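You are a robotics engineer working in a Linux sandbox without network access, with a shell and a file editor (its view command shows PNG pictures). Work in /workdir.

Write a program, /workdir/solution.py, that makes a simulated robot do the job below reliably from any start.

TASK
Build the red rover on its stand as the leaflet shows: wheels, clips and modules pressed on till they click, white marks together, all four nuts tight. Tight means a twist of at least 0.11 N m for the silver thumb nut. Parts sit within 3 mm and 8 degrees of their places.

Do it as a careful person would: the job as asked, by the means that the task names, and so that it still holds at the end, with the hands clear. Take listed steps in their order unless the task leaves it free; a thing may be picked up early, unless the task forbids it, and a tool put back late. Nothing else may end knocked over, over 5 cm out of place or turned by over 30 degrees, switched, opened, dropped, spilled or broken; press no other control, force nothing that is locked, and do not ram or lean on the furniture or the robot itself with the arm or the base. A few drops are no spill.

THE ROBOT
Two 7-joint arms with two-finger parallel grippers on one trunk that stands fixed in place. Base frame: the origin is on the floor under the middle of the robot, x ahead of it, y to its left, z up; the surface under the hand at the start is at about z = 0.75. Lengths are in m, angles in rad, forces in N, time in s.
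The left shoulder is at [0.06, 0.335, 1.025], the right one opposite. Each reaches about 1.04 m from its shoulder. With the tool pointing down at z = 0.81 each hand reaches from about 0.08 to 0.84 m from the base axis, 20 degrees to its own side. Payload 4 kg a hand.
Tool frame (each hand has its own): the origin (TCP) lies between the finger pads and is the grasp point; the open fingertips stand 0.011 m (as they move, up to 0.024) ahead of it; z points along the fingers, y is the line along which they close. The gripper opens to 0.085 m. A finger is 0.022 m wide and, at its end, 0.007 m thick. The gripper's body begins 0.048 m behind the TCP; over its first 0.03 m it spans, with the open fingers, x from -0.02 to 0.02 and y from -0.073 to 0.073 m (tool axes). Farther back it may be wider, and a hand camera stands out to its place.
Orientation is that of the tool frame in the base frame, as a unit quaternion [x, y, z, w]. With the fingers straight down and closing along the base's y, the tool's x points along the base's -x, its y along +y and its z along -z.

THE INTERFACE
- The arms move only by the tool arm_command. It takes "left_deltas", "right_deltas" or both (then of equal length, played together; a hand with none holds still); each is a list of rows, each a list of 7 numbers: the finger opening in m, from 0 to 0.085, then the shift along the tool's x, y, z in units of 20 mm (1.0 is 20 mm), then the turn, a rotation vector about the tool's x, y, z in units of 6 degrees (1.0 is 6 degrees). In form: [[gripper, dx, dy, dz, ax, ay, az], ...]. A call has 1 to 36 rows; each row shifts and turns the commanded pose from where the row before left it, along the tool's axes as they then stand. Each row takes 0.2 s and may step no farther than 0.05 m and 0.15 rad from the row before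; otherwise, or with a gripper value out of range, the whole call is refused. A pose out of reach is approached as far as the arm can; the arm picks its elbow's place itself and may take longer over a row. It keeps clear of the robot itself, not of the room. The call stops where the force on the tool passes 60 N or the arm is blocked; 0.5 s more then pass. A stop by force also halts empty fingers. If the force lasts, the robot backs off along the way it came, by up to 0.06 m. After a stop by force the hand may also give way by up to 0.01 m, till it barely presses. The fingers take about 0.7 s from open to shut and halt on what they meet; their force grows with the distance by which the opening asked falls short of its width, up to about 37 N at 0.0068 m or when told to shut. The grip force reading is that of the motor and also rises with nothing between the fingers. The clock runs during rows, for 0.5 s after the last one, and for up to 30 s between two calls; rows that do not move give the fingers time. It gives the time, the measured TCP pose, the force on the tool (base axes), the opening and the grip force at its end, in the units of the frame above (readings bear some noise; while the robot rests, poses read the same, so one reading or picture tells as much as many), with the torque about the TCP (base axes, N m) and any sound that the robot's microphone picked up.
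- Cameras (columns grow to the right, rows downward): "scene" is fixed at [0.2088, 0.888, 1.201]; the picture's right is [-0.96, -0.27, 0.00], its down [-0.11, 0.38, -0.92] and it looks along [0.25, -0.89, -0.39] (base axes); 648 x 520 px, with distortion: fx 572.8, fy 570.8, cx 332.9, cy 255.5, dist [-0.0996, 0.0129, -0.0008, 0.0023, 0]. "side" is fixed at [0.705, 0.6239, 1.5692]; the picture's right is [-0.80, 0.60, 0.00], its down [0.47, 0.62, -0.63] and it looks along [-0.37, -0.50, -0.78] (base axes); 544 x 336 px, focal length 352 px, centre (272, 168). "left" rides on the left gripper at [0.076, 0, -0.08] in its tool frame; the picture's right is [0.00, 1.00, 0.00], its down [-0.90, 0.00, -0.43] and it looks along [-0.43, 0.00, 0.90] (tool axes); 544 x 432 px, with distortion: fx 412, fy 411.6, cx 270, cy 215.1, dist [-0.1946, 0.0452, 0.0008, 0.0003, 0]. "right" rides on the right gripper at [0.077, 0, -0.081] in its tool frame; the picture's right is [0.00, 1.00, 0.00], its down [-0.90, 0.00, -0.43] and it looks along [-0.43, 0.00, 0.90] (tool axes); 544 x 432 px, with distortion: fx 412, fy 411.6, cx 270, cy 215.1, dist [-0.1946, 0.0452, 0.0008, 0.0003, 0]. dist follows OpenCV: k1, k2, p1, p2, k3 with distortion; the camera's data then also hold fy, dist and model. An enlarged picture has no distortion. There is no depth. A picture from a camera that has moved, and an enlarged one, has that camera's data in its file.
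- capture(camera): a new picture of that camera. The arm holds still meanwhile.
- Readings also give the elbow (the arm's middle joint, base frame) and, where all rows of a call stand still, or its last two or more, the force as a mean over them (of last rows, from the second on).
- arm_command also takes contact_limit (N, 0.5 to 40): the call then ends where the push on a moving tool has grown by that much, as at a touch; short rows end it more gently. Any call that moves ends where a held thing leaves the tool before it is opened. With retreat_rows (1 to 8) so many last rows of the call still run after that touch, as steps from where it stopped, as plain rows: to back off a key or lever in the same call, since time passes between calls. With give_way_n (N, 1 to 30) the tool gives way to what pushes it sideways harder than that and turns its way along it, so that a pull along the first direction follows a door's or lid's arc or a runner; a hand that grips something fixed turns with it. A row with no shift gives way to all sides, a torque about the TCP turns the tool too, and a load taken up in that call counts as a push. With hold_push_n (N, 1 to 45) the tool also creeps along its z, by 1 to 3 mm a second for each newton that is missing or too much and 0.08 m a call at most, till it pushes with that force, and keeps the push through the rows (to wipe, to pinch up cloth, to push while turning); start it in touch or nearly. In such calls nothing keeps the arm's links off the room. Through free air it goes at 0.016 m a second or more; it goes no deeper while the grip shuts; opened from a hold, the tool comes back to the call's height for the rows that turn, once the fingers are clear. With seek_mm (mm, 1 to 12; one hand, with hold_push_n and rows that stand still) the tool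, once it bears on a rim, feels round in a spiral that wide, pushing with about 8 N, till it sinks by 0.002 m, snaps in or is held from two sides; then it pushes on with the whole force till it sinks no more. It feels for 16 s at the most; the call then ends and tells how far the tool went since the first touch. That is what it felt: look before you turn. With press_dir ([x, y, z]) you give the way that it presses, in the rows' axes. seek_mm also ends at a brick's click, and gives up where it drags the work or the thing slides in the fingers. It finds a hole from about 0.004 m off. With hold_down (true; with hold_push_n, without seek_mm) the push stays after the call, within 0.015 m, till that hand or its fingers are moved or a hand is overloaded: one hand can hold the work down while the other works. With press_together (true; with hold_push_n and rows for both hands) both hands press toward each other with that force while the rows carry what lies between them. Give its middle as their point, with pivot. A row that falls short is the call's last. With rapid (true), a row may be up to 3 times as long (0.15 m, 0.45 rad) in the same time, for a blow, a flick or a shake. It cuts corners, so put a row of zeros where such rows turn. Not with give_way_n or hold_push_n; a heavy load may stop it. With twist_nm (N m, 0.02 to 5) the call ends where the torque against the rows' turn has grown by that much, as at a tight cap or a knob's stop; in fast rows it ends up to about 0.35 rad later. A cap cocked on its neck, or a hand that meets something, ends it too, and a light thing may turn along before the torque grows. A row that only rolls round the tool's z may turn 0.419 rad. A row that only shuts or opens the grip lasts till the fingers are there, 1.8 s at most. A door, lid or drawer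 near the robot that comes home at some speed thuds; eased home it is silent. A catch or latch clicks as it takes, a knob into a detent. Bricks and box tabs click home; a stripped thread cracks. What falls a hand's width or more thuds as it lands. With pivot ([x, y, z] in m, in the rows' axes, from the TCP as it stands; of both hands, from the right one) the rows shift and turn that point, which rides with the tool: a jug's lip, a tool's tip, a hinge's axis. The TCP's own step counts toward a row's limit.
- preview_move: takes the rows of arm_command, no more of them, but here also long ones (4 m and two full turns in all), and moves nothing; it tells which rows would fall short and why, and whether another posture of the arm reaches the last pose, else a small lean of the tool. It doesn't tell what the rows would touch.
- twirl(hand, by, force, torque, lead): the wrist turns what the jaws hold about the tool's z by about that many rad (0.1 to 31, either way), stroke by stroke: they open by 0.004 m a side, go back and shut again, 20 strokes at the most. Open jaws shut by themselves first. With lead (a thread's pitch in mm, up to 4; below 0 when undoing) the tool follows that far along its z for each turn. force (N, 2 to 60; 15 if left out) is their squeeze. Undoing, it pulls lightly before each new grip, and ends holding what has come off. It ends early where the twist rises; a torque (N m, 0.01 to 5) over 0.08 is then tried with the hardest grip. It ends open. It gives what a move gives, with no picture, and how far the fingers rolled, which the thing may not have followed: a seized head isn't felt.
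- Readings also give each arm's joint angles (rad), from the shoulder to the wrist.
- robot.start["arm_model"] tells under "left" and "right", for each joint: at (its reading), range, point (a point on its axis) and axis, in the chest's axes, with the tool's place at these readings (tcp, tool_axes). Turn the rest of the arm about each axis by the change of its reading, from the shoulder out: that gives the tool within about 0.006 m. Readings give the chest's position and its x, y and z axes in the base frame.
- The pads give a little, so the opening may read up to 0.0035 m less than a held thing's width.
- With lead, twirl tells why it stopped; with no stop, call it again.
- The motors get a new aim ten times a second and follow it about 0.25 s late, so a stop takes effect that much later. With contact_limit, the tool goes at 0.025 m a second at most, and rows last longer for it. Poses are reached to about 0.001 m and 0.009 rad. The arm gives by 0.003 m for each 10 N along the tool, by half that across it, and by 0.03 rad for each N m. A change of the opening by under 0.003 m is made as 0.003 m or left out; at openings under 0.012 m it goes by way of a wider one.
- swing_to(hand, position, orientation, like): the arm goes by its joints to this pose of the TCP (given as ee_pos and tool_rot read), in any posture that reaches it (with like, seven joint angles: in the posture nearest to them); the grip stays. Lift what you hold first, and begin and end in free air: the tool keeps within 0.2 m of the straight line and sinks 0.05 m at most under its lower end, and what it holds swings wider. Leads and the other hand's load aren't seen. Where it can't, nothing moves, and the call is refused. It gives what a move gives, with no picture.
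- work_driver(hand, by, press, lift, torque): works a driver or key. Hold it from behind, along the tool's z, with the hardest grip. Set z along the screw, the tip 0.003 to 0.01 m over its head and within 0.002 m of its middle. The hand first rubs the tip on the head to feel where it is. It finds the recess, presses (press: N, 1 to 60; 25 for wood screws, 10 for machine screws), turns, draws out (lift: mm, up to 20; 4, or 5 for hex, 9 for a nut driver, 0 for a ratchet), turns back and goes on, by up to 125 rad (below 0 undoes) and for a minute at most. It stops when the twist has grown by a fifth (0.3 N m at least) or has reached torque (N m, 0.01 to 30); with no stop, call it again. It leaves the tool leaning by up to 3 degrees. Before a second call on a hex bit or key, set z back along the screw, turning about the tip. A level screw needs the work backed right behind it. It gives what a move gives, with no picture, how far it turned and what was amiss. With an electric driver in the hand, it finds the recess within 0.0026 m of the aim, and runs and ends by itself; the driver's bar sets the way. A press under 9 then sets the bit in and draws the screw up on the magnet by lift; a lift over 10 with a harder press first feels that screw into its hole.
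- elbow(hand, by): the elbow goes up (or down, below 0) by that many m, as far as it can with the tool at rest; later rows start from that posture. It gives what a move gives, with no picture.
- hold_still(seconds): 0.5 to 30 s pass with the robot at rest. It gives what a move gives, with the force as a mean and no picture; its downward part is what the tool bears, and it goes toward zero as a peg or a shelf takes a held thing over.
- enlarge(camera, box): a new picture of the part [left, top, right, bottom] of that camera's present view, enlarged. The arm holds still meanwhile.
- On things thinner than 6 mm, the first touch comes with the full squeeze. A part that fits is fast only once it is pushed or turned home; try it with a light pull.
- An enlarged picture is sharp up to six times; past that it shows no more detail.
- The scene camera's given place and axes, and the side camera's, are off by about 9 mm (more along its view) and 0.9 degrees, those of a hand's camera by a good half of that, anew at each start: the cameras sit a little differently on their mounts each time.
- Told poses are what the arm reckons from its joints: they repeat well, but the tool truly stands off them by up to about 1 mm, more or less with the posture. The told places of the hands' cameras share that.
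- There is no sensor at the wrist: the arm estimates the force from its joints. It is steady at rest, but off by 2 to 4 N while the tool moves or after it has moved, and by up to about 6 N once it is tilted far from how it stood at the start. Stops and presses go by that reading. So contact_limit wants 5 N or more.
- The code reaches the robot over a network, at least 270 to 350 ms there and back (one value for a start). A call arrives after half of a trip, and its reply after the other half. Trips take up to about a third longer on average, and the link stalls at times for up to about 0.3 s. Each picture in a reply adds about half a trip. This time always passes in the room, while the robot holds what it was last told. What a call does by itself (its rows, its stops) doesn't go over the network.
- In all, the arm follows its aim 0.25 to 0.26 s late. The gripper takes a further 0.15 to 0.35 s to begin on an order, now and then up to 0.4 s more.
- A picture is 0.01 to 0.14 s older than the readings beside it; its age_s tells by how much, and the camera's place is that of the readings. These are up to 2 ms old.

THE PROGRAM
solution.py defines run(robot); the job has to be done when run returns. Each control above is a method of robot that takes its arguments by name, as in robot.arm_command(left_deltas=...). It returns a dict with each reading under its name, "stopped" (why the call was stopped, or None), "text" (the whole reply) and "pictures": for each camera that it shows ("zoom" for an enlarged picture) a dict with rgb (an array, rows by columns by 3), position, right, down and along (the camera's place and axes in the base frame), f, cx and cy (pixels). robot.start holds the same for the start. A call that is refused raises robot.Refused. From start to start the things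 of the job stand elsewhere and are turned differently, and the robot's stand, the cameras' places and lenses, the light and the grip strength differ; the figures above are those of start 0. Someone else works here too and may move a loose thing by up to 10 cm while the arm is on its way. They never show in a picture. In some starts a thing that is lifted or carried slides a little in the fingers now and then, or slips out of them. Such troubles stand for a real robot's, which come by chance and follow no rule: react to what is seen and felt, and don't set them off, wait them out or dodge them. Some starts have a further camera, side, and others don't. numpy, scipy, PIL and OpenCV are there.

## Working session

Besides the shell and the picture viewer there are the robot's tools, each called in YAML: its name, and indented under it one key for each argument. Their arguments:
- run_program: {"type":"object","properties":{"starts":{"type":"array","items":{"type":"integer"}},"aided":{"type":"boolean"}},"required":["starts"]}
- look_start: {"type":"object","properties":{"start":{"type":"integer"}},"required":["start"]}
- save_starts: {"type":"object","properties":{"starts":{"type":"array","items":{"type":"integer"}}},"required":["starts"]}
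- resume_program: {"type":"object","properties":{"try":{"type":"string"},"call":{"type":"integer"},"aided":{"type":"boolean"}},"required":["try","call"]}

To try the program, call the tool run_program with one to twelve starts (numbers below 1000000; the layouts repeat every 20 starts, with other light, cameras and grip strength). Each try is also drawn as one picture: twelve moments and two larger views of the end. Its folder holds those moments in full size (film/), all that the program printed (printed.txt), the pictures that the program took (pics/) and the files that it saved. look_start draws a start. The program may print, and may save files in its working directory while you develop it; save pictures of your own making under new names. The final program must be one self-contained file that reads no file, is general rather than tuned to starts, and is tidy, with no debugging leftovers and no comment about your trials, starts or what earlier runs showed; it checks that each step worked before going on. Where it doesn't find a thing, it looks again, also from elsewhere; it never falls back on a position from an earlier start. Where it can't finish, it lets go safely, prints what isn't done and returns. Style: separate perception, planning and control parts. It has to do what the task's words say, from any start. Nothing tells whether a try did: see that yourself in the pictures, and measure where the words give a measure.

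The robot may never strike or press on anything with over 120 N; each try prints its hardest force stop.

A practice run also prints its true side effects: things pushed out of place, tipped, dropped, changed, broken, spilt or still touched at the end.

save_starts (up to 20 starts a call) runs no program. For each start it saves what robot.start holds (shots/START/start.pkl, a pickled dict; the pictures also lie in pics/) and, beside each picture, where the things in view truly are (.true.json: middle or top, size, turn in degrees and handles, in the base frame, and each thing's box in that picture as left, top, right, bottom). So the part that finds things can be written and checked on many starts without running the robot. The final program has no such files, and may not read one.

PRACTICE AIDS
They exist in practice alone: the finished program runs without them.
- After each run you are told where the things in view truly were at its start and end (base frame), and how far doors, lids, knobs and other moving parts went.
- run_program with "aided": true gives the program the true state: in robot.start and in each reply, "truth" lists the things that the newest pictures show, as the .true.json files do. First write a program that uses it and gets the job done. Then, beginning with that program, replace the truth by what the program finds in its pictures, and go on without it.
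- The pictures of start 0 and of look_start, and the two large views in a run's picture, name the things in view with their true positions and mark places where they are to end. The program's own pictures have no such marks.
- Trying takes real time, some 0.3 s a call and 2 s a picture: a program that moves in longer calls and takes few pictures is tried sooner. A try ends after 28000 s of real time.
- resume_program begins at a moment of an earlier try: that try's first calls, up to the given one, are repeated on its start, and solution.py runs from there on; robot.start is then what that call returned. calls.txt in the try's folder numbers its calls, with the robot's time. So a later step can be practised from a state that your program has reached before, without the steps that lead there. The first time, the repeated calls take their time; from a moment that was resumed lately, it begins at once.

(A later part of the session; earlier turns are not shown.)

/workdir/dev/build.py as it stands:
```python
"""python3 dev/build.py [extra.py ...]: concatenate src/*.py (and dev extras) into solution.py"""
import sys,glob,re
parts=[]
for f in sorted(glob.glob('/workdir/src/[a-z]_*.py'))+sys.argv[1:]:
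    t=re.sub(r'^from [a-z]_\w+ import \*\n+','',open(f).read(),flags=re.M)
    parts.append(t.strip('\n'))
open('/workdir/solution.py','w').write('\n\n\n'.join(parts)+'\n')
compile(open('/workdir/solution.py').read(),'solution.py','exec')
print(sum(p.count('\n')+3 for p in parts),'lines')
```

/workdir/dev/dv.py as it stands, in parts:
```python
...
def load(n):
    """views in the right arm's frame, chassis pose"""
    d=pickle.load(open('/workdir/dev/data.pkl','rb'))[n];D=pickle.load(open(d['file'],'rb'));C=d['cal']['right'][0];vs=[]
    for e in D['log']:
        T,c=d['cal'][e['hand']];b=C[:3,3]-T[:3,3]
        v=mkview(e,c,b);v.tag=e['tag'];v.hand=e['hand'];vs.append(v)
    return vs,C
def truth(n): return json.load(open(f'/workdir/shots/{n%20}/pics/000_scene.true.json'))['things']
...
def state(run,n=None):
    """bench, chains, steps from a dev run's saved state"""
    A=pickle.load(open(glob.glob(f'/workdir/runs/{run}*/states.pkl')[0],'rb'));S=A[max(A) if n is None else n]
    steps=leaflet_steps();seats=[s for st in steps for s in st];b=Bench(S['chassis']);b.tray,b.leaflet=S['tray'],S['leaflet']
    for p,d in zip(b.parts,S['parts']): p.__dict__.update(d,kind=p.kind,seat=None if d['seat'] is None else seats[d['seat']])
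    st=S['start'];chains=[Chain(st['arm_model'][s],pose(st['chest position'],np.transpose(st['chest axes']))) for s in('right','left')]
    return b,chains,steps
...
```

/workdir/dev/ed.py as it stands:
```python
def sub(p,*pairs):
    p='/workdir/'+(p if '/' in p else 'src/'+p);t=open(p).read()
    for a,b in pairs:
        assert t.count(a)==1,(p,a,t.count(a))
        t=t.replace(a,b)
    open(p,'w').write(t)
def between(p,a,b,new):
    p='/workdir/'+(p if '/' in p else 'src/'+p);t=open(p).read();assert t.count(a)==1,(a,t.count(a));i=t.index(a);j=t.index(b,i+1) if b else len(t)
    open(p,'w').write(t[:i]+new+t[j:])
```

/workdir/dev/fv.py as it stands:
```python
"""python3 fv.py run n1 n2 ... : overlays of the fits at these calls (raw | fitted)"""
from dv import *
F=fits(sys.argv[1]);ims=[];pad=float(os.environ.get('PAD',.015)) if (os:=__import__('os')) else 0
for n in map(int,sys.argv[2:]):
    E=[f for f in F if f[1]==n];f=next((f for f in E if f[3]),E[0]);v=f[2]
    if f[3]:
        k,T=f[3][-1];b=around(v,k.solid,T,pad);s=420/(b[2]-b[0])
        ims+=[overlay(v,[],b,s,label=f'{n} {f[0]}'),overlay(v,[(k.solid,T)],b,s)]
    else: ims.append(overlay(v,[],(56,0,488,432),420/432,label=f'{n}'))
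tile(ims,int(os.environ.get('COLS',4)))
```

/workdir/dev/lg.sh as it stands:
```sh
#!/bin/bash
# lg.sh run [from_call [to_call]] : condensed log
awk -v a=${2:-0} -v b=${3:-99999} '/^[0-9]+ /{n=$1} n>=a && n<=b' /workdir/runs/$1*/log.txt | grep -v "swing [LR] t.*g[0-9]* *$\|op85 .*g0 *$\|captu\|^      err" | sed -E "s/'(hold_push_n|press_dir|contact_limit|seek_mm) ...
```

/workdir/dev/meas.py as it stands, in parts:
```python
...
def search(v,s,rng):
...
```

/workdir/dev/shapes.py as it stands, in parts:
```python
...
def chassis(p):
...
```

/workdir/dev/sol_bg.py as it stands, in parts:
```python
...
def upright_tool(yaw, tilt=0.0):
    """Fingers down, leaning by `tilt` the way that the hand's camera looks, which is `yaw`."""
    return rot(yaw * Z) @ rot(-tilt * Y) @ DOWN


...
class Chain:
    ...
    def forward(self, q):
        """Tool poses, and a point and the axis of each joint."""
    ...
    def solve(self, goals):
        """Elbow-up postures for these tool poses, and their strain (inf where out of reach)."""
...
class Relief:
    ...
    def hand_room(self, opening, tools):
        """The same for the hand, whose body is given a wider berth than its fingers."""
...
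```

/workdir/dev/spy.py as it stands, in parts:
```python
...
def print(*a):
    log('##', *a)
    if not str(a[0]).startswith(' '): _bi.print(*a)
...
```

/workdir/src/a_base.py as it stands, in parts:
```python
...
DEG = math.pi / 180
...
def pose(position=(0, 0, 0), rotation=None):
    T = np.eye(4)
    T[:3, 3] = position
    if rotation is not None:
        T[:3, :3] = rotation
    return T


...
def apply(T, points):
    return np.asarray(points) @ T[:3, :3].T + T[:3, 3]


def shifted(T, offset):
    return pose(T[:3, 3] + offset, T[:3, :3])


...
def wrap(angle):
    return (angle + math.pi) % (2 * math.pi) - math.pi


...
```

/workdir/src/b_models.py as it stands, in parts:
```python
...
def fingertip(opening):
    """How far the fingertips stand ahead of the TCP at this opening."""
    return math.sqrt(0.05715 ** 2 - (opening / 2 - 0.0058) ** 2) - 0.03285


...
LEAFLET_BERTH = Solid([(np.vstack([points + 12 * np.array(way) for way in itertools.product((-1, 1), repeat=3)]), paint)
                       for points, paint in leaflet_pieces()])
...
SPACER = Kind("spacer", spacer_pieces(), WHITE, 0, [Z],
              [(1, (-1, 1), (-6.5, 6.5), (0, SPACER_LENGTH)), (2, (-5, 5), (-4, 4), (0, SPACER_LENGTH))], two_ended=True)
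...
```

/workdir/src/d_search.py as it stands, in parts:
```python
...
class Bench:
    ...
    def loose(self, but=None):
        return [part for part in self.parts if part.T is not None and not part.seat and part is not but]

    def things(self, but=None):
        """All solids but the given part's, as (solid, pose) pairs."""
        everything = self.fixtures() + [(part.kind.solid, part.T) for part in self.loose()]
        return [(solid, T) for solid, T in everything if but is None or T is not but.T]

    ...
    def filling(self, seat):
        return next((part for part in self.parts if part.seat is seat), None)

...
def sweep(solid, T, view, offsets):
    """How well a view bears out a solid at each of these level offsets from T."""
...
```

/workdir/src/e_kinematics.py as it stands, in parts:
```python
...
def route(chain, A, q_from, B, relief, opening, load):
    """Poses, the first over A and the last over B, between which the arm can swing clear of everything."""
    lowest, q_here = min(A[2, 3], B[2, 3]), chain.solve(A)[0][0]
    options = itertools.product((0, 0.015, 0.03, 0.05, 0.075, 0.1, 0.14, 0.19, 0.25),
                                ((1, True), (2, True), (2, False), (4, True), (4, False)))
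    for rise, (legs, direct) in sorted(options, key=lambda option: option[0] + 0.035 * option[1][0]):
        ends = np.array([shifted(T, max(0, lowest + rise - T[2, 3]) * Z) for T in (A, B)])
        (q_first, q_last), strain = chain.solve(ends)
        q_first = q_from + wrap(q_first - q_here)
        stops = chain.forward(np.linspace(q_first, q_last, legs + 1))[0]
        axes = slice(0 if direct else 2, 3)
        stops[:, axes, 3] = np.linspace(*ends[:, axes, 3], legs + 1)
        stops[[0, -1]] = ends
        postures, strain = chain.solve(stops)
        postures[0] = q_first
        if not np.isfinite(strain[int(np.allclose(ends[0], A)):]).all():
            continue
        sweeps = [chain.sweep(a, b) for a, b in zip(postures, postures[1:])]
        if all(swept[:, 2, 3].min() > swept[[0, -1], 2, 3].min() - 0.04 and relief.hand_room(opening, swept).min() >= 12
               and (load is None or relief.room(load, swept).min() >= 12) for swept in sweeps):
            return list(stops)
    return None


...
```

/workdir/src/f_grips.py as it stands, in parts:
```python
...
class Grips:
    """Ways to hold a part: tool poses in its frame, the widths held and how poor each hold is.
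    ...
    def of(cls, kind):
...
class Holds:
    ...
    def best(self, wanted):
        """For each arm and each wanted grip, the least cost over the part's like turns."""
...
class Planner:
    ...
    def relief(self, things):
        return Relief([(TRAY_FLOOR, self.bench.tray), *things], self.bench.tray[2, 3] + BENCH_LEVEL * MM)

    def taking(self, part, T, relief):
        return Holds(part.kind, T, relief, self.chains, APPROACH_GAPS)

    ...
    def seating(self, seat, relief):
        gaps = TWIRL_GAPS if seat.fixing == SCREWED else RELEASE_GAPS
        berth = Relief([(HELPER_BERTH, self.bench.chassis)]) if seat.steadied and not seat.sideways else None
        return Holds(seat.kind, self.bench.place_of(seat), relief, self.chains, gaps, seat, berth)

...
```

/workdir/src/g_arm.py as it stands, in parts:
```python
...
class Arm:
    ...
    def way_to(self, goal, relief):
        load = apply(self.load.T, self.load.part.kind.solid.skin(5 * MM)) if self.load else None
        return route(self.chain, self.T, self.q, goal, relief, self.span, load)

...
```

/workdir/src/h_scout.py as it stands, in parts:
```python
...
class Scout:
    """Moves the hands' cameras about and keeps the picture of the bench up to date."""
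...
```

```bash
cd /workdir && cat runs/022_start31/log.txt | head -30; cat runs/022_start31/printed.txt | head; ls runs/022_start31 runs/022_start31/pics; ls shots
```

```text
## Giving up: the left arm has no free way.
1 swing R t6 p[ 300.2 -550.3 1100.6] F[2.4 0.8 1.2] w85.1 g0   
## The left hand is not parked: the left arm has no free way.
## Not fitted: motor, motor, clip, clip, wheel, wheel, line sensor, battery, spacer, spacer, spacer, spacer, deck, nut, nut, nut, nut, beacon, sonar, controller.
real 5 s, cpu 1 s, rss 168
Giving up: the left arm has no free way.
The left hand is not parked: the left arm has no free way.
Not fitted: motor, motor, clip, clip, wheel, wheel, line sensor, battery, spacer, spacer, spacer, spacer, deck, nut, nut, nut, nut, beacon, sonar, controller.
runs/022_start31:
calls.txt
film
film.png
fits.pkl
log.txt
pics
printed.txt
solution.py

runs/022_start31/pics:
000_left.json
000_left.png
000_right.json
000_right.png
000_scene.json
000_scene.png
000_side.json
000_side.png
0
1
10
11
12
13
14
15
16
17
18
19
2
3
4
5
6
7
8
9
```

save_starts:
  starts: [31,51,52,53,54,55,56,57,58,59,60,61,62,63,64,65,66,67,68,69]

```text
shots/31: start.pkl, pics/000_scene.true.json, pics/000_right.true.json, pics/000_left.true.json, pics/000_side.true.json
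shots/51: start.pkl, pics/000_scene.true.json, pics/000_right.true.json, pics/000_left.true.json, pics/000_side.true.json
shots/52: start.pkl, pics/000_scene.true.json, pics/000_right.true.json, pics/000_left.true.json, pics/000_side.true.json
shots/53: start.pkl, pics/000_scene.true.json, pics/000_right.true.json, pics/000_left.true.json, pics/000_side.true.json
shots/54: start.pkl, pics/000_scene.true.json, pics/000_right.true.json, pics/000_left.true.json, pics/000_side.true.json
shots/55: start.pkl, pics/000_scene.true.json, pics/000_right.true.json, pics/000_left.true.json, pics/000_side.true.json
shots/56: start.pkl, pics/000_scene.true.json, pics/000_right.true.json, pics/000_left.true.json, pics/000_side.true.json
shots/57: start.pkl, pics/000_scene.true.json, pics/000_right.true.json, pics/000_left.true.json, pics/000_side.true.json
shots/58: start.pkl, pics/000_scene.true.json, pics/000_right.true.json, pics/000_left.true.json, pics/000_side.true.json
shots/59: start.pkl, pics/000_scene.true.json, pics/000_right.true.json, pics/000_left.true.json, pics/000_side.true.json
shots/60: start.pkl, pics/000_scene.true.json, pics/000_right.true.json, pics/000_left.true.json, pics/000_side.true.json
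shots/61: start.pkl, pics/000_scene.true.json, pics/000_right.true.json, pics/000_left.true.json, pics/000_side.true.json
shots/62: start.pkl, pics/000_scene.true.json, pics/000_right.true.json, pics/000_left.true.json, pics/000_side.true.json
shots/63: start.pkl, pics/000_scene.true.json, pics/000_right.true.json, pics/000_left.true.json, pics/000_side.true.json
shots/64: start.pkl, pics/000_scene.true.json, pics/000_right.true.json, pics/000_left.true.json, pics/000_side.true.json
shots/65: start.pkl, pics/000_scene.true.json, pics/000_right.true.json, pics/000_left.true.json, pics/000_side.true.json
shots/66: start.pkl, pics/000_scene.true.json, pics/000_right.true.json, pics/000_left.true.json, pics/000_side.true.json
shots/67: start.pkl, pics/000_scene.true.json, pics/000_right.true.json, pics/000_left.true.json, pics/000_side.true.json
shots/68: start.pkl, pics/000_scene.true.json, pics/000_right.true.json, pics/000_left.true.json, pics/000_side.true.json
shots/69: start.pkl, pics/000_scene.true.json, pics/000_right.true.json, pics/000_left.true.json, pics/000_side.true.json
```

```bash
cd /workdir/dev && export OMP_NUM_THREADS=1 && cat > t29.py <<'E'
from dv import *
import os
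class R:
    Refused=Exception
for n in sorted(map(int,os.listdir('../shots'))):
    r=R();r.start=pickle.load(open(f'../shots/{n}/start.pkl','rb'))
    S=Scout(r);out=[n,S.centre]
    for arm in S.arms:
        yaw = -100 * DEG if arm.side == "left" else -170 * DEG
        g=pose([0.3, 0, 1.1] + 0.55 * arm.outward, upright_tool(yaw))
        w=arm.way_to(g,S.relief());out+=[arm.T[:3,3],w and len(w),S.relief().hand_room(.085,arm.T), arm.q[2].round(1)]
    print(*out)
E
python3 t29.py
```

```text
0 [ 0.46  -0.025  0.78 ] [ 0.455 -0.066  1.024] 2 [12] -0.4 [0.441 0.445 1.067] 2 [12] 0.5
1 [ 0.465 -0.04   0.78 ] [ 0.439 -0.136  1.076] 2 [12] -0.7 [0.494 0.385 1.054] 2 [12] 0.4
2 [ 0.465 -0.09   0.78 ] [ 0.432 -0.155  1.106] 2 [12] -0.6 [0.498 0.217 1.049] 2 [12] -0.8
3 [ 0.46 -0.04  0.78] [ 0.452 -0.083  1.097] 2 [12] -0.3 [0.444 0.313 1.041] 2 [12] -1.4
4 [0.4   0.015 0.78 ] [ 0.536 -0.089  1.019] 2 [12] -0.5 [0.427 0.336 1.107] None [12] -1.7
5 [ 0.565 -0.14   0.78 ] [ 0.455 -0.297  1.08 ] 2 [12] -1.4 [0.45  0.094 1.071] 2 [12] -0.4
6 [ 0.395 -0.085  0.78 ] [ 0.418 -0.194  1.118] 2 [12] -0.9 [0.507 0.198 1.053] 2 [12] -0.7
7 [ 0.4   -0.135  0.78 ] [ 0.49  -0.236  1.062] 2 [12] -1.2 [0.442 0.127 1.096] 2 [12] -0.6
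8 [ 0.51  -0.185  0.78 ] [ 0.491 -0.234  1.02 ] 2 [12] -1.1 [0.439 0.137 1.083] 2 [12] -0.7
9 [ 0.41  -0.135  0.78 ] [ 0.46  -0.289  1.087] 2 [12] -1.4 [0.44  0.134 1.088] 2 [12] -0.5
10 [ 0.41  -0.005  0.78 ] [ 0.373 -0.052  1.12 ] 2 [12] -0.0 [0.451 0.436 1.057] 2 [12] 1.2
11 [ 0.505 -0.02   0.78 ] [ 0.439 -0.137  1.067] 2 [12] -0.6 [0.492 0.229 1.023] 2 [12] -0.5
12 [ 0.44 -0.09  0.78] [ 0.498 -0.218  1.043] 2 [12] -1.1 [0.433 0.154 1.111] 2 [12] -0.5
13 [ 0.405 -0.08   0.78 ] [ 0.444 -0.12   1.04 ] 2 [12] -0.6 [0.456 0.295 1.093] 2 [12] -0.9
14 [ 0.5  -0.19  0.78] [ 0.408 -0.211  1.085] 2 [12] -0.9 [0.449 0.099 1.04 ] 2 [12] -0.5
15 [ 0.52 -0.19  0.78] [ 0.412 -0.204  1.12 ] 2 [12] -1.1 [0.446 0.113 1.079] 2 [12] -0.5
16 [ 0.51  -0.175  0.78 ] [ 0.455 -0.298  1.072] 2 [12] -1.5 [0.447 0.105 1.078] 2 [12] -0.4
17 [ 0.405 -0.175  0.78 ] [ 0.439 -0.319  1.105] 2 [12] -1.5 [0.524 0.141 1.011] 2 [12] -0.7
18 [ 0.455 -0.135  0.78 ] [ 0.426 -0.172  1.114] 2 [12] -0.8 [0.412 0.204 1.079] 2 [12] -0.5
19 [ 0.405 -0.035  0.78 ] [ 0.523 -0.146  1.019] 2 [12] -0.7 [0.482 0.322 1.032] 2 [12] -1.3
31 [ 0.535 -0.04   0.78 ] [ 0.436 -0.142  1.086] 2 [12] -0.7 [0.45  0.305 1.093] None [12] -1.7
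51 [ 0.505 -0.035  0.78 ] [ 0.509 -0.19   1.022] 2 [12] -0.9 [0.475 0.263 1.04 ] 2 [12] -0.4
52 [ 0.455 -0.085  0.78 ] [ 0.44  -0.133  1.12 ] 2 [12] -0.5 [0.422 0.185 1.112] 2 [12] -1.3
53 [ 0.395 -0.08   0.78 ] [ 0.428 -0.167  1.084] 2 [12] -0.8 [0.488 0.239 1.04 ] 2 [12] -0.7
54 [ 0.51  -0.175  0.78 ] [ 0.468 -0.278  1.098] 2 [12] -1.2 [0.5   0.212 1.052] 2 [12] -0.5
55 [ 0.505 -0.175  0.78 ] [ 0.489 -0.236  1.062] 2 [12] -1.1 [0.509 0.189 1.014] 2 [12] -1.1
56 [ 0.515 -0.185  0.78 ] [ 0.424 -0.341  1.104] 2 [12] 1.3 [0.449 0.099 1.121] 2 [12] -0.4
57 [ 0.405 -0.175  0.78 ] [ 0.457 -0.293  1.035] 2 [12] -1.4 [0.446 0.11  1.06 ] 2 [12] -0.6
58 [ 0.455 -0.125  0.78 ] [ 0.401 -0.225  1.092] 2 [12] -1.3 [0.496 0.222 1.02 ] 2 [12] -0.6
59 [ 0.395 -0.04   0.78 ] [ 0.445 -0.115  1.062] 2 [12] -0.6 [0.467 0.279 1.076] 2 [12] -0.3
60 [ 0.45 -0.02  0.78] [ 0.455 -0.068  1.067] 2 [12] -0.3 [0.438 0.324 1.12 ] 2 [12] -1.7
61 [ 0.46  -0.025  0.78 ] [ 0.45  -0.095  1.119] 2 [12] -0.4 [0.502 0.376 1.021] 2 [12] -1.5
62 [ 0.435 -0.08   0.78 ] [ 0.476 -0.263  1.041] 2 [12] -1.3 [0.51  0.187 1.019] 2 [12] -0.7
63 [ 0.465 -0.025  0.78 ] [ 0.453 -0.077  1.099] 2 [12] -0.3 [0.476 0.262 1.055] 2 [12] -0.8
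64 [0.415 0.02  0.78 ] [ 0.376 -0.007  1.054] 2 [12] 0.0 [0.429 0.457 1.075] 2 [12] 0.6
65 [ 0.555 -0.13   0.78 ] [ 0.492 -0.233  1.043] 2 [12] -1.2 [0.434 0.151 1.105] 2 [12] -0.5
66 [ 0.41  -0.085  0.78 ] [ 0.488 -0.239  1.017] 2 [12] -1.1 [0.409 0.209 1.083] 2 [12] -0.5
67 [ 0.405 -0.135  0.78 ] [ 0.482 -0.253  1.083] 2 [12] -1.2 [0.42  0.187 1.069] 2 [12] -1.2
68 [ 0.51  -0.165  0.78 ] [ 0.543 -0.386  1.026] 2 [12] 1.1 [0.511 0.186 1.019] 2 [12] -0.8
69 [ 0.405 -0.13   0.78 ] [ 0.48  -0.256  1.039] 2 [12] -1.3 [0.527 0.134 1.013] 2 [12] -0.6
```

```bash
cd /workdir/dev && export OMP_NUM_THREADS=1 && cat > t30.py <<'E'
from dv import *
import os
class R:
    Refused=Exception
for n in (4,31,60):
    r=R();r.start=pickle.load(open(f'../shots/{n}/start.pkl','rb'))
    S=Scout(r);arm=S.arms[1];chain=arm.chain;A=arm.T;q_from=arm.q;relief=S.relief()
    B=pose([0.3, 0, 1.1] + 0.55 * arm.outward, upright_tool(-100*DEG))
    lowest, q_here = min(A[2, 3], B[2, 3]), chain.solve(A)[0][0]
    print(n,q_from,q_here,chain.solve(B)[0][0])
    for rise,legs in itertools.product((0,.1,.19),(1,2,4)):
        ends = np.array([shifted(T, max(0, lowest + rise - T[2, 3]) * Z) for T in (A, B)])
        (q_first, q_last), strain = chain.solve(ends)
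        q_first = q_from + wrap(q_first - q_here)
        stops = chain.forward(np.linspace(q_first, q_last, legs + 1))[0]
        stops[:, :3, 3] = np.linspace(*ends[:, :3, 3], legs + 1)
        stops[[0, -1]] = ends
        postures, strain = chain.solve(stops)
        postures[0] = q_first
        sweeps = [chain.sweep(a, b) for a, b in zip(postures, postures[1:])]
        print(rise,legs,strain,[(round(swept[:, 2, 3].min() - swept[[0, -1], 2, 3].min(),3),relief.hand_room(.085, swept).min()) for swept in sweeps])
E
python3 t30.py
```

```text
4 [-0.962  0.618 -1.698  1.497  0.62   1.703  2.471] [-0.019  0.127  0.     1.524 -0.     1.489 -3.123] [-0.746  0.031  0.     1.654  0.     1.456 -0.65 ]
0 1 [inf  0.] [(np.float64(-0.042), np.int64(12))]
0 2 [  inf 0.142 0.   ] [(np.float64(-0.042), np.int64(12)), (np.float64(-0.0), np.int64(12))]
0 4 [  inf 0.089 0.142 0.059 0.   ] [(np.float64(-0.044), np.int64(12)), (np.float64(0.0), np.int64(12)), (np.float64(0.0), np.int64(12)), (np.float64(-0.0), np.int64(12))]
0.1 1 [inf 0.4] [(np.float64(-0.03), np.int64(12))]
0.1 2 [inf inf 0.4] [(np.float64(-0.029), np.int64(12)), (np.float64(-0.001), np.int64(12))]
0.1 4 [inf inf inf 0.9 0.4] [(np.float64(-0.029), np.int64(12)), (np.float64(-0.0), np.int64(12)), (np.float64(0.0), np.int64(12)), (np.float64(-0.001), np.int64(12))]
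0.19 1 [inf inf] [(np.float64(-0.01), np.int64(12))]
0.19 2 [inf inf inf] [(np.float64(-0.012), np.int64(12)), (np.float64(0.0), np.int64(12))]
0.19 4 [inf inf inf inf inf] [(np.float64(-0.01), np.int64(12)), (np.float64(0.0), np.int64(12)), (np.float64(0.0), np.int64(12)), (np.float64(0.0), np.int64(12))]
31 [-0.805  0.686 -1.672  1.468  0.691  1.712  2.361] [ 0.06   0.188  0.     1.494 -0.002  1.459  3.082] [-0.747  0.031  0.     1.653  0.     1.457 -0.65 ]
0 1 [inf  0.] [(np.float64(-0.043), np.int64(12))]
0 2 [  inf 0.127 0.   ] [(np.float64(-0.044), np.int64(12)), (np.float64(-0.0), np.int64(12))]
0 4 [  inf 0.064 0.127 0.057 0.   ] [(np.float64(-0.045), np.int64(12)), (np.float64(0.0), np.int64(12)), (np.float64(0.0), np.int64(12)), (np.float64(-0.0), np.int64(12))]
0.1 1 [  inf 0.343] [(np.float64(-0.025), np.int64(12))]
0.1 2 [  inf   inf 0.343] [(np.float64(-0.025), np.int64(12)), (np.float64(-0.001), np.int64(12))]
0.1 4 [  inf   inf   inf 0.852 0.343] [(np.float64(-0.026), np.int64(12)), (np.float64(0.0), np.int64(12)), (np.float64(0.0), np.int64(12)), (np.float64(-0.001), np.int64(12))]
0.19 1 [inf inf] [(np.float64(-0.001), np.int64(12))]
0.19 2 [inf inf inf] [(np.float64(-0.005), np.int64(12)), (np.float64(0.0), np.int64(12))]
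0.19 4 [inf inf inf inf inf] [(np.float64(-0.004), np.int64(12)), (np.float64(0.0), np.int64(12)), (np.float64(0.0), np.int64(12)), (np.float64(0.0), np.int64(12))]
60 [-0.887  0.646 -1.709  1.431  0.651  1.761  2.426] [ 0.008  0.15   0.     1.458 -0.004  1.531  3.129] [-0.747  0.031  0.     1.654 -0.     1.457 -0.65 ]
0 1 [inf  0.] [(np.float64(-0.036), np.int64(12))]
0 2 [ inf 0.18 0.  ] [(np.float64(-0.039), np.int64(12)), (np.float64(0.0), np.int64(12))]
0 4 [  inf 0.133 0.18  0.073 0.   ] [(np.float64(-0.043), np.int64(12)), (np.float64(0.0), np.int64(12)), (np.float64(0.0), np.int64(12)), (np.float64(0.0), np.int64(12))]
0.1 1 [  inf 0.401] [(np.float64(-0.03), np.int64(12))]
0.1 2 [  inf   inf 0.401] [(np.float64(-0.03), np.int64(12)), (np.float64(-0.001), np.int64(12))]
0.1 4 [  inf   inf   inf 0.914 0.401] [(np.float64(-0.03), np.int64(12)), (np.float64(-0.0), np.int64(12)), (np.float64(0.0), np.int64(12)), (np.float64(-0.001), np.int64(12))]
0.19 1 [inf inf] [(np.float64(-0.007), np.int64(12))]
0.19 2 [inf inf inf] [(np.float64(-0.009), np.int64(12)), (np.float64(0.0), np.int64(12))]
0.19 4 [inf inf inf inf inf] [(np.float64(-0.008), np.int64(12)), (np.float64(0.0), np.int64(12)), (np.float64(0.0), np.int64(12)), (np.float64(0.0), np.int64(12))]
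```

```bash
cd /workdir/dev && export OMP_NUM_THREADS=1 && python3 - <<'E'
from ed import *
sub('e_kinematics.py',("swept[[0, -1], 2, 3].min() - 0.04 and","swept[[0, -1], 2, 3].min() - 0.07 and"))
E
python3 build.py; grep -n "===\|##\|find " ../runs/022_start32/log.txt | tail -22 | cut -c1-220; echo; grep -n "===\|##\|find " ../runs/022_start42/log.txt | tail -32 | cut -c1-220
```

```text
2468 lines
546:## Trying again: no way was found to fit the spacer.
555:   find spacer  near | 0.23 [446.3 125.2 776.1] up[-0. -0.  1.] 2s
556:   find spacer any near | 0.75 [457.3 117.2 761.4] up[-0.8  0.6 -0. ] 2s
557:## Trying again: no way was found to fit the spacer.
565:   find spacer  near | 0.24 [447.4 124.9 776.1] up[-0. -0.  1.] 1s
566:   find spacer any near | 0.74 [457.3 117.1 761.4] up[-0.8  0.6 -0. ] 2s
567:## Trying again: no way was found to fit the spacer.
575:   find spacer  near | 0.26 [446.6 125.7 776.1] up[-0. -0.  1.] 2s
576:   find spacer any near | 0.76 [457.2 117.  761.5] up[-0.8  0.6 -0. ] 3s
577:## Trying again: no way was found to fit the spacer.
585:   find spacer  near | 0.24 [446.4 125.8 776.1] up[-0. -0.  1.] 2s
586:   find spacer any near | 0.74 [457.3 117.  761.4] up[-0.8  0.6 -0. ] 2s
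587:## Trying again: no way was found to fit the spacer.
595:   find spacer  near | 0.24 [447.3 125.5 776.1] up[-0. -0.  1.] 1s
596:   find spacer any near | 0.74 [457.3 116.9 761.4] up[-0.8  0.6 -0. ] 2s
597:## Trying again: no way was found to fit the spacer.
605:   find spacer  near | 0.25 [447.3 125.4 776.1] up[-0. -0.  1.] 1s
606:   find spacer any near | 0.75 [457.3 117.  761.4] up[-0.8  0.6 -0. ] 2s
607:## Trying again: no way was found to fit the spacer.
615:   find spacer  near | 0.23 [446.7 125.1 776.1] up[-0. -0.  1.] 1s
616:   find spacer any near | 0.75 [457.4 116.8 761.5] up[-0.8  0.6 -0. ] 2s
617:## Trying again: no way was found to fit the spacer.

500:   find spacer  near | 0.26 [663.6 -24.1 793.9] up[-0.5  0.1  0.8] 2s
501:   find spacer any near | 0.77 [ 565.8 -180.   761.8] up[-0.8  0.6 -0. ] 2s
502:=== spacer seat [-86.  48.   0.] L cost 1.0 w13 open[25. 21.] 15v>15v from [428.6 203.9 797.5] to [ 548.7 -128.7  822.9] (3s)
506:## Trying again: the spacer is not where it was.
516:   find spacer  near | 0.67 [429.3 205.  776.4] up[-0. -0.  1.] 1s
517:=== spacer seat [-86.  48.   0.] L cost 1.0 w13 open[25. 21.] 15^>15^ from [429.3 205.  755.4] to [ 548.7 -128.6  780.9] (3s)
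552:## Trying again: the spacer is not in its seat.
562:   find spacer  near | 0.32 [ 599.6 -132.6  781.3] up[-0.  0.  1.] 2s
563:   find spacer any near | 0.77 [ 611.7 -132.6  762.9] up[-0.7  0.6 -0.4] 3s
564:=== spacer seat [-86.  48.   0.] L cost 1.1 w13 open[25. 21.] 15v>15v from [343.5 246.5 797.6] to [ 548.7 -128.7  822.9] (4s)
592:=== spacer seat [ 86. -48.   0.] L cost 3.1 w13 open[25. 21.] 10^>60v from [ 592.3 -131.7  770.8] to [376.7 -32.7 823. ] (1s)
631:=== spacer STAGE R cost 6.2 w42 open[54. 50.] 7^>8v from [ 562.7 -200.8  761.8] to [ 389.7 -221.2  762. ] (36s)
637:## Trying again: the spacer is not where it was.
645:   find spacer  near | 0.36 [ 636.5 -327.6  789.9] up[-0.5  0.1  0.8] 6s
646:   find spacer any near | 0.69 [ 509.3 -250.5  761.9] up[-0.8  0.6 -0. ] 5s
647:=== spacer STAGE R cost 8.4 w42 open[54. 50.] 38^>7v from [ 520.5 -232.7  761.9] to [ 405.7 -260.   762. ] (24s)
666:## Trying again: no way was found to fit the spacer.
675:   find spacer  near | 0.23 [ 478.3 -126.3  822.5] up[-0. -0.  1.] 2s
676:   find spacer any near | 0.81 [ 397.1 -239.8  761.9] up[-0.8  0.6 -0. ] 2s
677:## Trying again: no way was found to fit the spacer.
685:   find spacer  near | 0.23 [ 264.3 -376.9  771.5] up[-0.  0.  1.] 2s
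686:   find spacer any near | 0.78 [ 397.3 -239.6  761.8] up[-0.8  0.6 -0. ] 2s
687:## Trying again: no way was found to fit the spacer.
695:   find spacer  near | 0.22 [ 391.5 -226.5  776.6] up[0. 0. 1.] 1s
696:   find spacer any near | 0.78 [ 397.4 -239.8  761.8] up[-0.8  0.6 -0. ] 2s
697:## Trying again: no way was found to fit the spacer.
705:   find spacer  near | 0.24 [ 475.5 -128.8  823. ] up[0.1 0.1 1. ] 2s
706:   find spacer any near | 0.77 [ 397.3 -239.8  761.8] up[-0.8  0.6 -0. ] 2s
707:## Trying again: no way was found to fit the spacer.
715:   find spacer  near | 0.25 [ 475.5 -126.1  822.3] up[ 0.1 -0.   1. ] 2s
716:   find spacer any near | 0.80 [ 397.1 -239.6  761.8] up[-0.8  0.6 -0. ] 2s
717:## Trying again: no way was found to fit the spacer.
```

```bash
cd /workdir/dev && export OMP_NUM_THREADS=1 && cat > t31.py <<'E'
from t15 import *
b,chains,steps=state(sys.argv[1]);P=Planner(b,chains)
step=next(s for s in steps if any(not b.filling(x) for x in s));seats=[s for s in step if not b.filling(s)]
part=next(p for p in b.loose() if p.kind is seats[0].kind);print(part.T,[s.T[:3,3] for s in seats],b.chassis[:3,3])
relief=P.relief([*b.things(but=part),(LEAFLET_BERTH,b.leaflet)])
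src=P.taking(part,part.T,relief);G=src.grips
c=src.best(src.possible.any(0))
def desc(i):
    T=G.poses[i];return 'w%.0f ang%.0f pos%s cost%.1f'%(G.widths[i]*1e3,math.degrees(math.acos(T[2,2])),T[:3,3]*1e3,G.costs[i])
ok=np.flatnonzero(np.isfinite(c).any(0));print(len(G.costs),len(ok))
print(collections.Counter((round(G.widths[i]*1e3),round(math.degrees(math.acos(G.poses[i][2,2])))) for i in ok))
for seat in seats:
    t=P.seating(seat,relief);c2=t.best(t.possible.any(0));ok=np.flatnonzero(np.isfinite(c2).any(0))
    print(collections.Counter((round(G.widths[i]*1e3),round(math.degrees(math.acos(G.poses[i][2,2])))) for i in ok))
print(SPACER.rests)
E
python3 t31.py 022_start32
```

```text
[[ 0.37   0.482  0.794  0.441]
 [ 0.483  0.63  -0.608  0.13 ]
 [-0.793  0.609 -0.     0.761]
 [ 0.     0.     0.     1.   ]] [array([0.086, 0.048, 0.   ])] [ 0.462 -0.081  0.78 ]
2460 428
Counter({(42, 90): 392, (13, 90): 36})
Counter({(13, 45): 180, (13, 135): 180, (13, 30): 160, (13, 150): 160, (13, 60): 154, (13, 120): 154, (13, 15): 120, (13, 165): 120, (13, 0): 22, (13, 180): 22})
[array([[1., 0., 0., 0.],
       [0., 1., 0., 0.],
       [0., 0., 1., 0.],
       [0., 0., 0., 1.]]), array([[ 0.371,  0.483,  0.793, -0.017],
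       [ 0.483,  0.629, -0.609,  0.013],
       [-0.793,  0.609,  0.   ,  0.006],
       [ 0.   ,  0.   ,  0.   ,  1.   ]])]
```

```bash
cd /workdir/dev && export OMP_NUM_THREADS=1 && cat > t32.py <<'E'
from dv import *
G=Grips.of(SPACER)
for ang in (75,60,45,30):
    rows=[]
    for T,w,c in zip(G.poses,G.widths,G.costs):
        if w<.02 and round(math.degrees(math.acos(T[2,2])))==ang and T[0,2]>0 and T[1,1]>0:
            pts=apply(T,[[s*.011,0,fingertip(w)] for s in(-1,1)]);rows.append((round(pts[:,0].max()*1e3,1),round(pts[pts[:,0].argmax(),2]*1e3),round(c,2)))
    print(ang,[tuple(map(float,r)) for r in sorted(rows)[:8]])
E
python3 t32.py
```

```text
75 [(3.6, 27.0, 1.73), (4.0, 7.0, 1.23), (4.3, 15.0, 0.76), (4.7, -6.0, 1.76), (4.7, 23.0, 1.01), (5.0, 3.0, 0.72), (5.4, 11.0, 0.36), (5.7, 19.0, 0.45)]
60 [(5.1, -3.0, 2.01), (5.3, 2.0, 1.58), (5.5, 7.0, 1.07), (5.6, 12.0, 1.14), (5.8, 16.0, 0.71), (5.9, 21.0, 0.92), (6.1, 26.0, 1.06), (7.3, -1.0, 1.08)]
45 [(4.6, 21.0, 1.63), (5.3, -1.0, 2.08), (5.3, 28.0, 1.61), (5.6, 17.0, 1.42), (6.0, 6.0, 1.17), (6.3, 23.0, 1.04), (6.7, 12.0, 0.67), (7.0, 1.0, 1.42)]
30 [(4.7, 7.0, 1.73), (5.0, 16.0, 1.66), (5.3, 24.0, 1.44), (5.6, 1.0, 2.02), (5.9, 9.0, 1.26), (6.2, 18.0, 0.82), (6.5, 26.0, 0.67), (6.9, 3.0, 1.22)]
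```

```bash
cd /workdir && python3 - <<'E'
import re,glob,numpy as np
for d in sorted(glob.glob('runs/022_*')):
    L=open(d+'/log.txt').read().split('\n');n=0;mv=''
    for i,l in enumerate(L):
        m=re.match(r'(\d+) ',l)
        if m:n=int(m[1])
        if l.startswith('==='): mv=re.sub(r' +',' ',l)[4:75]
        if l.startswith('   held'):
            v=np.array(re.search(r'\[(.*)\]',l)[1].split(),float)
            if np.linalg.norm(v[:3])>1.7 or abs(v[4])>45:
                nxt=next((x for x in L[i:] if x.startswith(('   FIT','===','##'))),'')
                print(d[-2:],n,re.sub(r' +',' ',l).replace('tool axes',''),'|',re.search(r'w\d+',mv)[0],'|',re.sub(r' +',' ',nxt)[:70])
E
```

```text
32 78  held motor 0.55  [ -0.6 -0.1 -0.3 2.1 -55. -1.2] | w65 |  FIT motor True missing 0.3 off [0.8 1. 0.3]
33 443  held spacer 0.39  [-1.5 -0.1 2.1 1.4 14.7 -0.3] | w13 |  FIT spacer True missing -1.1 off [ 1.2 0.1 -1.1]
35 142  held motor 0.59  [ 0.6 -0. 3.3 -0.6 -79.2 -0.1] | w65 |  FIT motor True missing 0.5 off [ 0.3 -0.3 0.5]
37 120  held motor 0.53  [ -1.5 0.1 2.8 -3.3 -33.1 -3.6] | w65 |  FIT motor True missing -0.1 off [-0.1 0.3 -0.1]
37 540  held deck 0.61  [-0.2 0.1 5.3 -4.3 -6.4 -1.1] | w50 |  FIT deck True missing 0.3 off [ 0.4 -0. 0.3]
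37 729  held sonar 0.58  [ 0.2 0.2 4.1 -1.4 -2.2 -1.9] | w17 |  FIT sonar True missing 0.5 off [ 0.8 -0.1 0.5]
42 103  held motor 0.47  [ 0.8 -1. 2.7 0.6 -12.1 -5.7] | w65 | === motor seat [-33.5 46. 11.2] R cost 0.6 w19 open[31. 27.] 0>0 from 
42 400  held spacer 0.49  [ -17.1 -0. -4. 0.6 -387.9 0.4] | w13 |  FIT spacer True missing -0.5 off [ 2.5 -6.7 -0.6]
42 448  held spacer 0.49  [ -17.7 -0. -4.3 -1.1 -402.6 -0.6] | w13 |  FIT spacer True missing -0.3 off [ 2.8 -7.1 -0.3]
```

```bash
cd /workdir/dev && export OMP_NUM_THREADS=1 && W=200 ./lg.sh 022_start42 392 412; PAD=.014 COLS=4 python3 fv.py 022_start42 400 448; grep -h "held spacer" ../runs/022_*/log.txt | awk '{print $3}' | sort | uniq -c | tr '\n' ' '
```

```text
392 L x2 op25 d[-12.1 0.5 48.3] t920 p[453.3 360.1 794.1] F[-1.6 0.7 -0.8] w25.1 g0 {contact_limit: 8.0} 
393 L x1 op0 d[0. 0. 0.] t922 p[453.3 360.2 794.1] F[-1.8 0.9 -0.9] w12.7 g47 
394 L x1 op0 d[ 7.7 0. -29. ] t923 p[453.7 360.8 825. ] F[-1. 0.7 -1.3] w12.7 g46 
 held spacer 0.44 tool axes [-0.1 -0. -0.1 1.6 -3.7 0.5]
 seat [-0. 0.6 0.2 0. 0.9 0.5]
398 L x2 op0 d[-8. -0.4 28.6] t931 p[ 548.7 -126.2 882.8] F[-1.7 1.5 -0.4] w12.7 g47 
 held spacer 0.49 tool axes [ -17.1 -0. -4. 0.6 -387.9 0.4]
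 seat [-0.1 -0. -0. 0.1 0.4 -0.1]
401 L x3 op0 d[ 0.1 0.4 -3.1] t935 p[ 548.1 -125.6 886. ] F[-1.2 0.5 -1.5] w12.7 g47 
402 L x2 op0 d[-36.1 -0. 46.8] t938 p[ 548.4 -128.9 845.3] F[-0.6 -1.9 -1.5] w12.7 g47 {contact_limit: 10.0} stopped in row 2: TOUCH 
403 L x3 op0 d[0. 0. 0.] t940 p[ 550.1 -131.8 835.8] F[ 0.9 -6. 1.7] w12.7 g46 {hold_push_n: 12.0, } 
405 L x1 op0 d[-5.2 0.1 6.5] t942 p[ 550.8 -131.7 827.3] F[-1.1 -1.2 -1.2] w12.7 g47 {contact_limit: 10.0} 
 FIT spacer True missing -0.5 off [ 2.5 -6.7 -0.6]
406 L x1 op21 d[0. 0. 0.] t943 p[ 550.4 -131.7 828.4] F[ 0. -0.7 0.6] w21.6 g0 
407 L x2 op21 d[ 46.8 -1. -58.6] t945 p[ 549.8 -132.5 903. ] F[-0.6 -0.9 -2.7] w21.6 g0 
 inspect spacer 0.02 [ 0. -0. -0. -0. -0. -0.]
      2 0.33       2 0.34       5 0.35       7 0.36       4 0.37       3 0.38       5 0.39      13 0.40      10 0.42       5 0.43       7 0.44       8 0.45       6 0.46       6 0.47       1 0.48       7 0.49       1 0.53       2 0.57       2 0.58 
```

View /workdir/view/a.png

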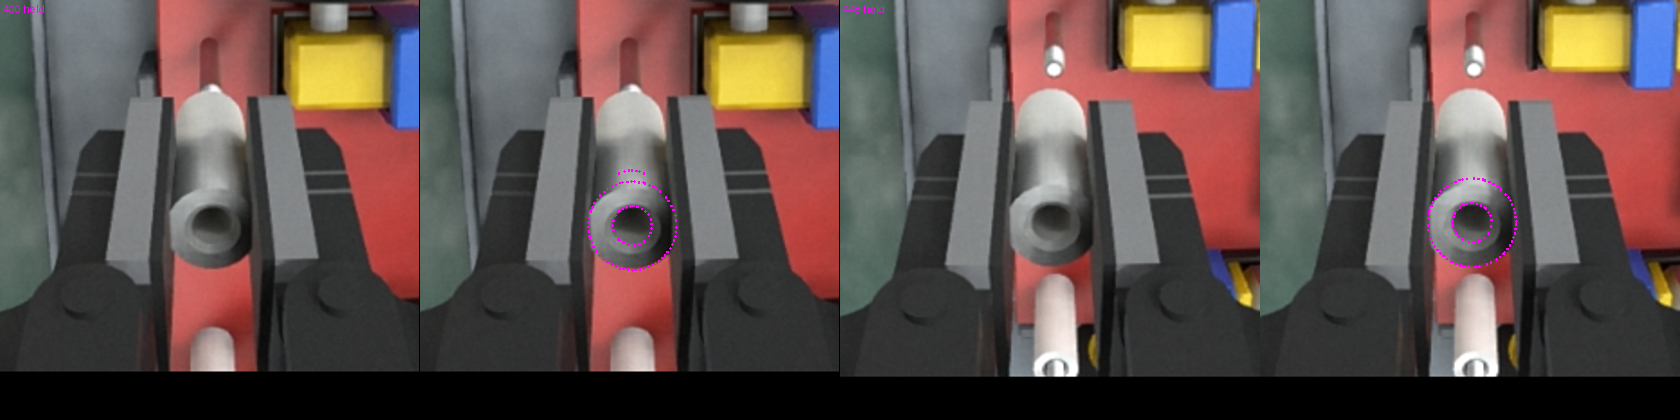

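```bash
cd /workdir/dev && export OMP_NUM_THREADS=1 && W=200 ./lg.sh 022_start32 50 100 | head -70; python3 - <<'E'
from dv import *
for t in truth(32): print(t['name'],t.get('middle') or t.get('top'),t.get('turn'))
E
```

```text
 find deck | 0.40 [ 458.3 -496.8 775. ] up[ 0.1 -0.1 1. ] 67s
 find wheel | 0.77 [ 389.9 -201.8 765.9] up[ 0. -0. 1.] | 0.69 [433.5 172.6 765.9] up[0. 0. 1.] 14s
 find battery | 0.65 [519.7 107.3 766.1] up[0. 0. 1.] 20s
 find motor | 0.61 [ 512.1 -203.6 774.5] up[-0. 0. 1.] | 0.58 [550.1 30.1 774.5] up[-0. -0. 1.] 34s
 find controller | 0.56 [ 471.8 -302.6 764. ] up[0. 0. 1.] 20s
 find line sensor | 0.58 [303.7 28.6 758.4] up[ 0. -0. 1.] 25s
 find sonar | 0.53 [ 386.8 -304.4 763.5] up[ 1. 0. -0.] 19s
 find beacon | 0.69 [ 545.3 -312.8 771.9] up[ 0. -0. 1.] 10s
 find clip | 0.69 [ 565.5 -197.9 761. ] up[ 1. 0. -0.] | 0.69 [ 298.4 -375.9 756.1] up[ 1. -0. 0.] 17s
 find spacer | 0.69 [552.1 187.3 776.1] up[-0. -0. 1.] | 0.65 [459.6 317.8 776. ] up[-0. -0. 1.] | 0.65 [517.9 326.7 776. ] up[0. 0. 1.] | 0.60 [496.6 289.7 776. ] up[-0. 0. 1.] 20s
 find nut | 0.50 [331.7 283.8 762.1] up[-0. -0. 1.] | 0.49 [421.6 356.6 757.1] up[-0. -0. 1.] | 0.48 [620.2 322.7 757.1] up[0. 0. 1.] | 0.46 [670.2 183.9 757.1] up[0. 0. 1.] 37s
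=== motor seat [-33.5 -46. 11.2] L cost 4.4 w65 open[77. 70.] 45^>45v from [550.1 30. 764.5] to [493.6 -34.4 791.7] (4s)
 sight motor 0.56 [-0.6 0. 0.1 -0.4 -0.2 -3.9]
70 L x1 op77 d[0. 0. 0.] t224 p[547.5 49. 853.1] F[-0.5 -0.7 -0.1] w77.2 g0 
71 L x1 op77 d[-17.9 0.9 17.8] t225 p[546.6 48.8 827.3] F[ 0.8 -1.2 1.4] w77.2 g0 
72 L x2 op77 d[-35.2 -0.2 34.7] t228 p[546.3 49.5 777.6] F[ 0.9 -2.3 1.4] w77.2 g0 {contact_limit: 8.0} 
73 L x1 op0 d[0. 0. 0.] t230 p[546.1 49.4 777.9] F[ 0.8 -2.1 1.7] w64.8 g41 
74 L x3 op0 d[ 70.7 -0.6 -70.7] t232 p[546. 49.6 877.9] F[ 2.5 -0.9 -0.6] w64.8 g41 
76 L x1 op0 d[17.4 0.3 17.1] t245 p[492.7 -20.8 853.3] F[ 1.3 -3.3 0.7] w64.8 g41 
 held motor 0.55 tool axes [ -0.6 -0.1 -0.3 2.1 -55. -1.2]
 seat [-0.2 -0.2 0.8 -0.2 0.4 -0.8]
79 L x2 op0 d[19.1 0.1 22. ] t249 p[493.4 -22.5 824.1] F[ 1.4 -1.5 0.7] w64.8 g41 
 held motor 0.51 tool axes [ 0. -0. 0.1 1.8 -8.9 0. ]
 seat [ 0.1 0. 0.1 -0.2 -0.2 -0.6]
82 L x1 op0 d[-0. -0.3 -0.5] t252 p[493.4 -22.2 824.5] F[ 0.5 -1.3 2.1] w64.8 g40 
83 L x1 op0 d[ 8.7 0. 10. ] t254 p[493.5 -21.8 818. ] F[ 1. -1.1 2.2] w64.8 g41 {contact_limit: 10.0} stopped in row 1: TOUCH 
84 L x3 op0 d[0. 0. 0.] t255 p[493.8 -21.2 812.5] F[-0.3 0.3 3.9] w64.8 g40 {hold_push_n: 12.0, } 
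 FIT motor True missing 0.3 off [0.8 1. 0.3]
86 L x1 op70 d[0. 0. 0.] t258 p[493.7 -21.2 812.5] F[ 0.2 -2. 1. ] w70.8 g0 
87 L x2 op70 d[-49.6 -0.1 -56.3] t260 p[493.5 -20.9 887.7] F[ 1.2 -1.5 -0.6] w70.8 g0 
 inspect motor 0.50 [ 0.9 -0.2 0.6 -7.4 -4.6 5.3]
=== motor STAGE R cost 7.5 w65 open[77. 73.] 0>0 from [ 512.1 -203.6 764.5] to [385.1 99.6 764.6] (5s)
 sight motor 0.63 [ 0.5 0.8 0. 0.5 0.1 -2.8]
95 R x1 op77 d[0. 0. 0.] t278 p[ 512.6 -203.8 855.9] F[-0.3 -1.4 -1. ] w77.2 g0 
96 R x1 op77 d[ 0.5 -0.8 24.7] t279 p[ 512.2 -202.5 832. ] F[-0.1 0.1 -0.1] w77.2 g0 
97 R x2 op77 d[-0. 0.5 50.8] t282 p[ 512.4 -203.2 780.3] F[-0.4 -0.4 -0.6] w77.2 g0 {contact_limit: 8.0} 
98 R x1 op0 d[0. 0. 0.] t284 p[ 512.5 -203.2 780.8] F[-0.5 -0.3 -0.5] w64.8 g40 
99 R x2 op0 d[ -0.2 0.2 -75. ] t285 p[ 511.8 -203. 856.1] F[ 0.8 0.5 -0.6] w64.8 g40 
gear motor None None
gear motor None None
rover battery None None
deck spacer None None
deck spacer None None
deck spacer None None
deck spacer None None
rover deck None None
drive wheel None None
drive wheel None None
motor clip None None
motor clip None None
silver thumb nut None None
silver thumb nut None None
silver thumb nut None None
silver thumb nut None None
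```

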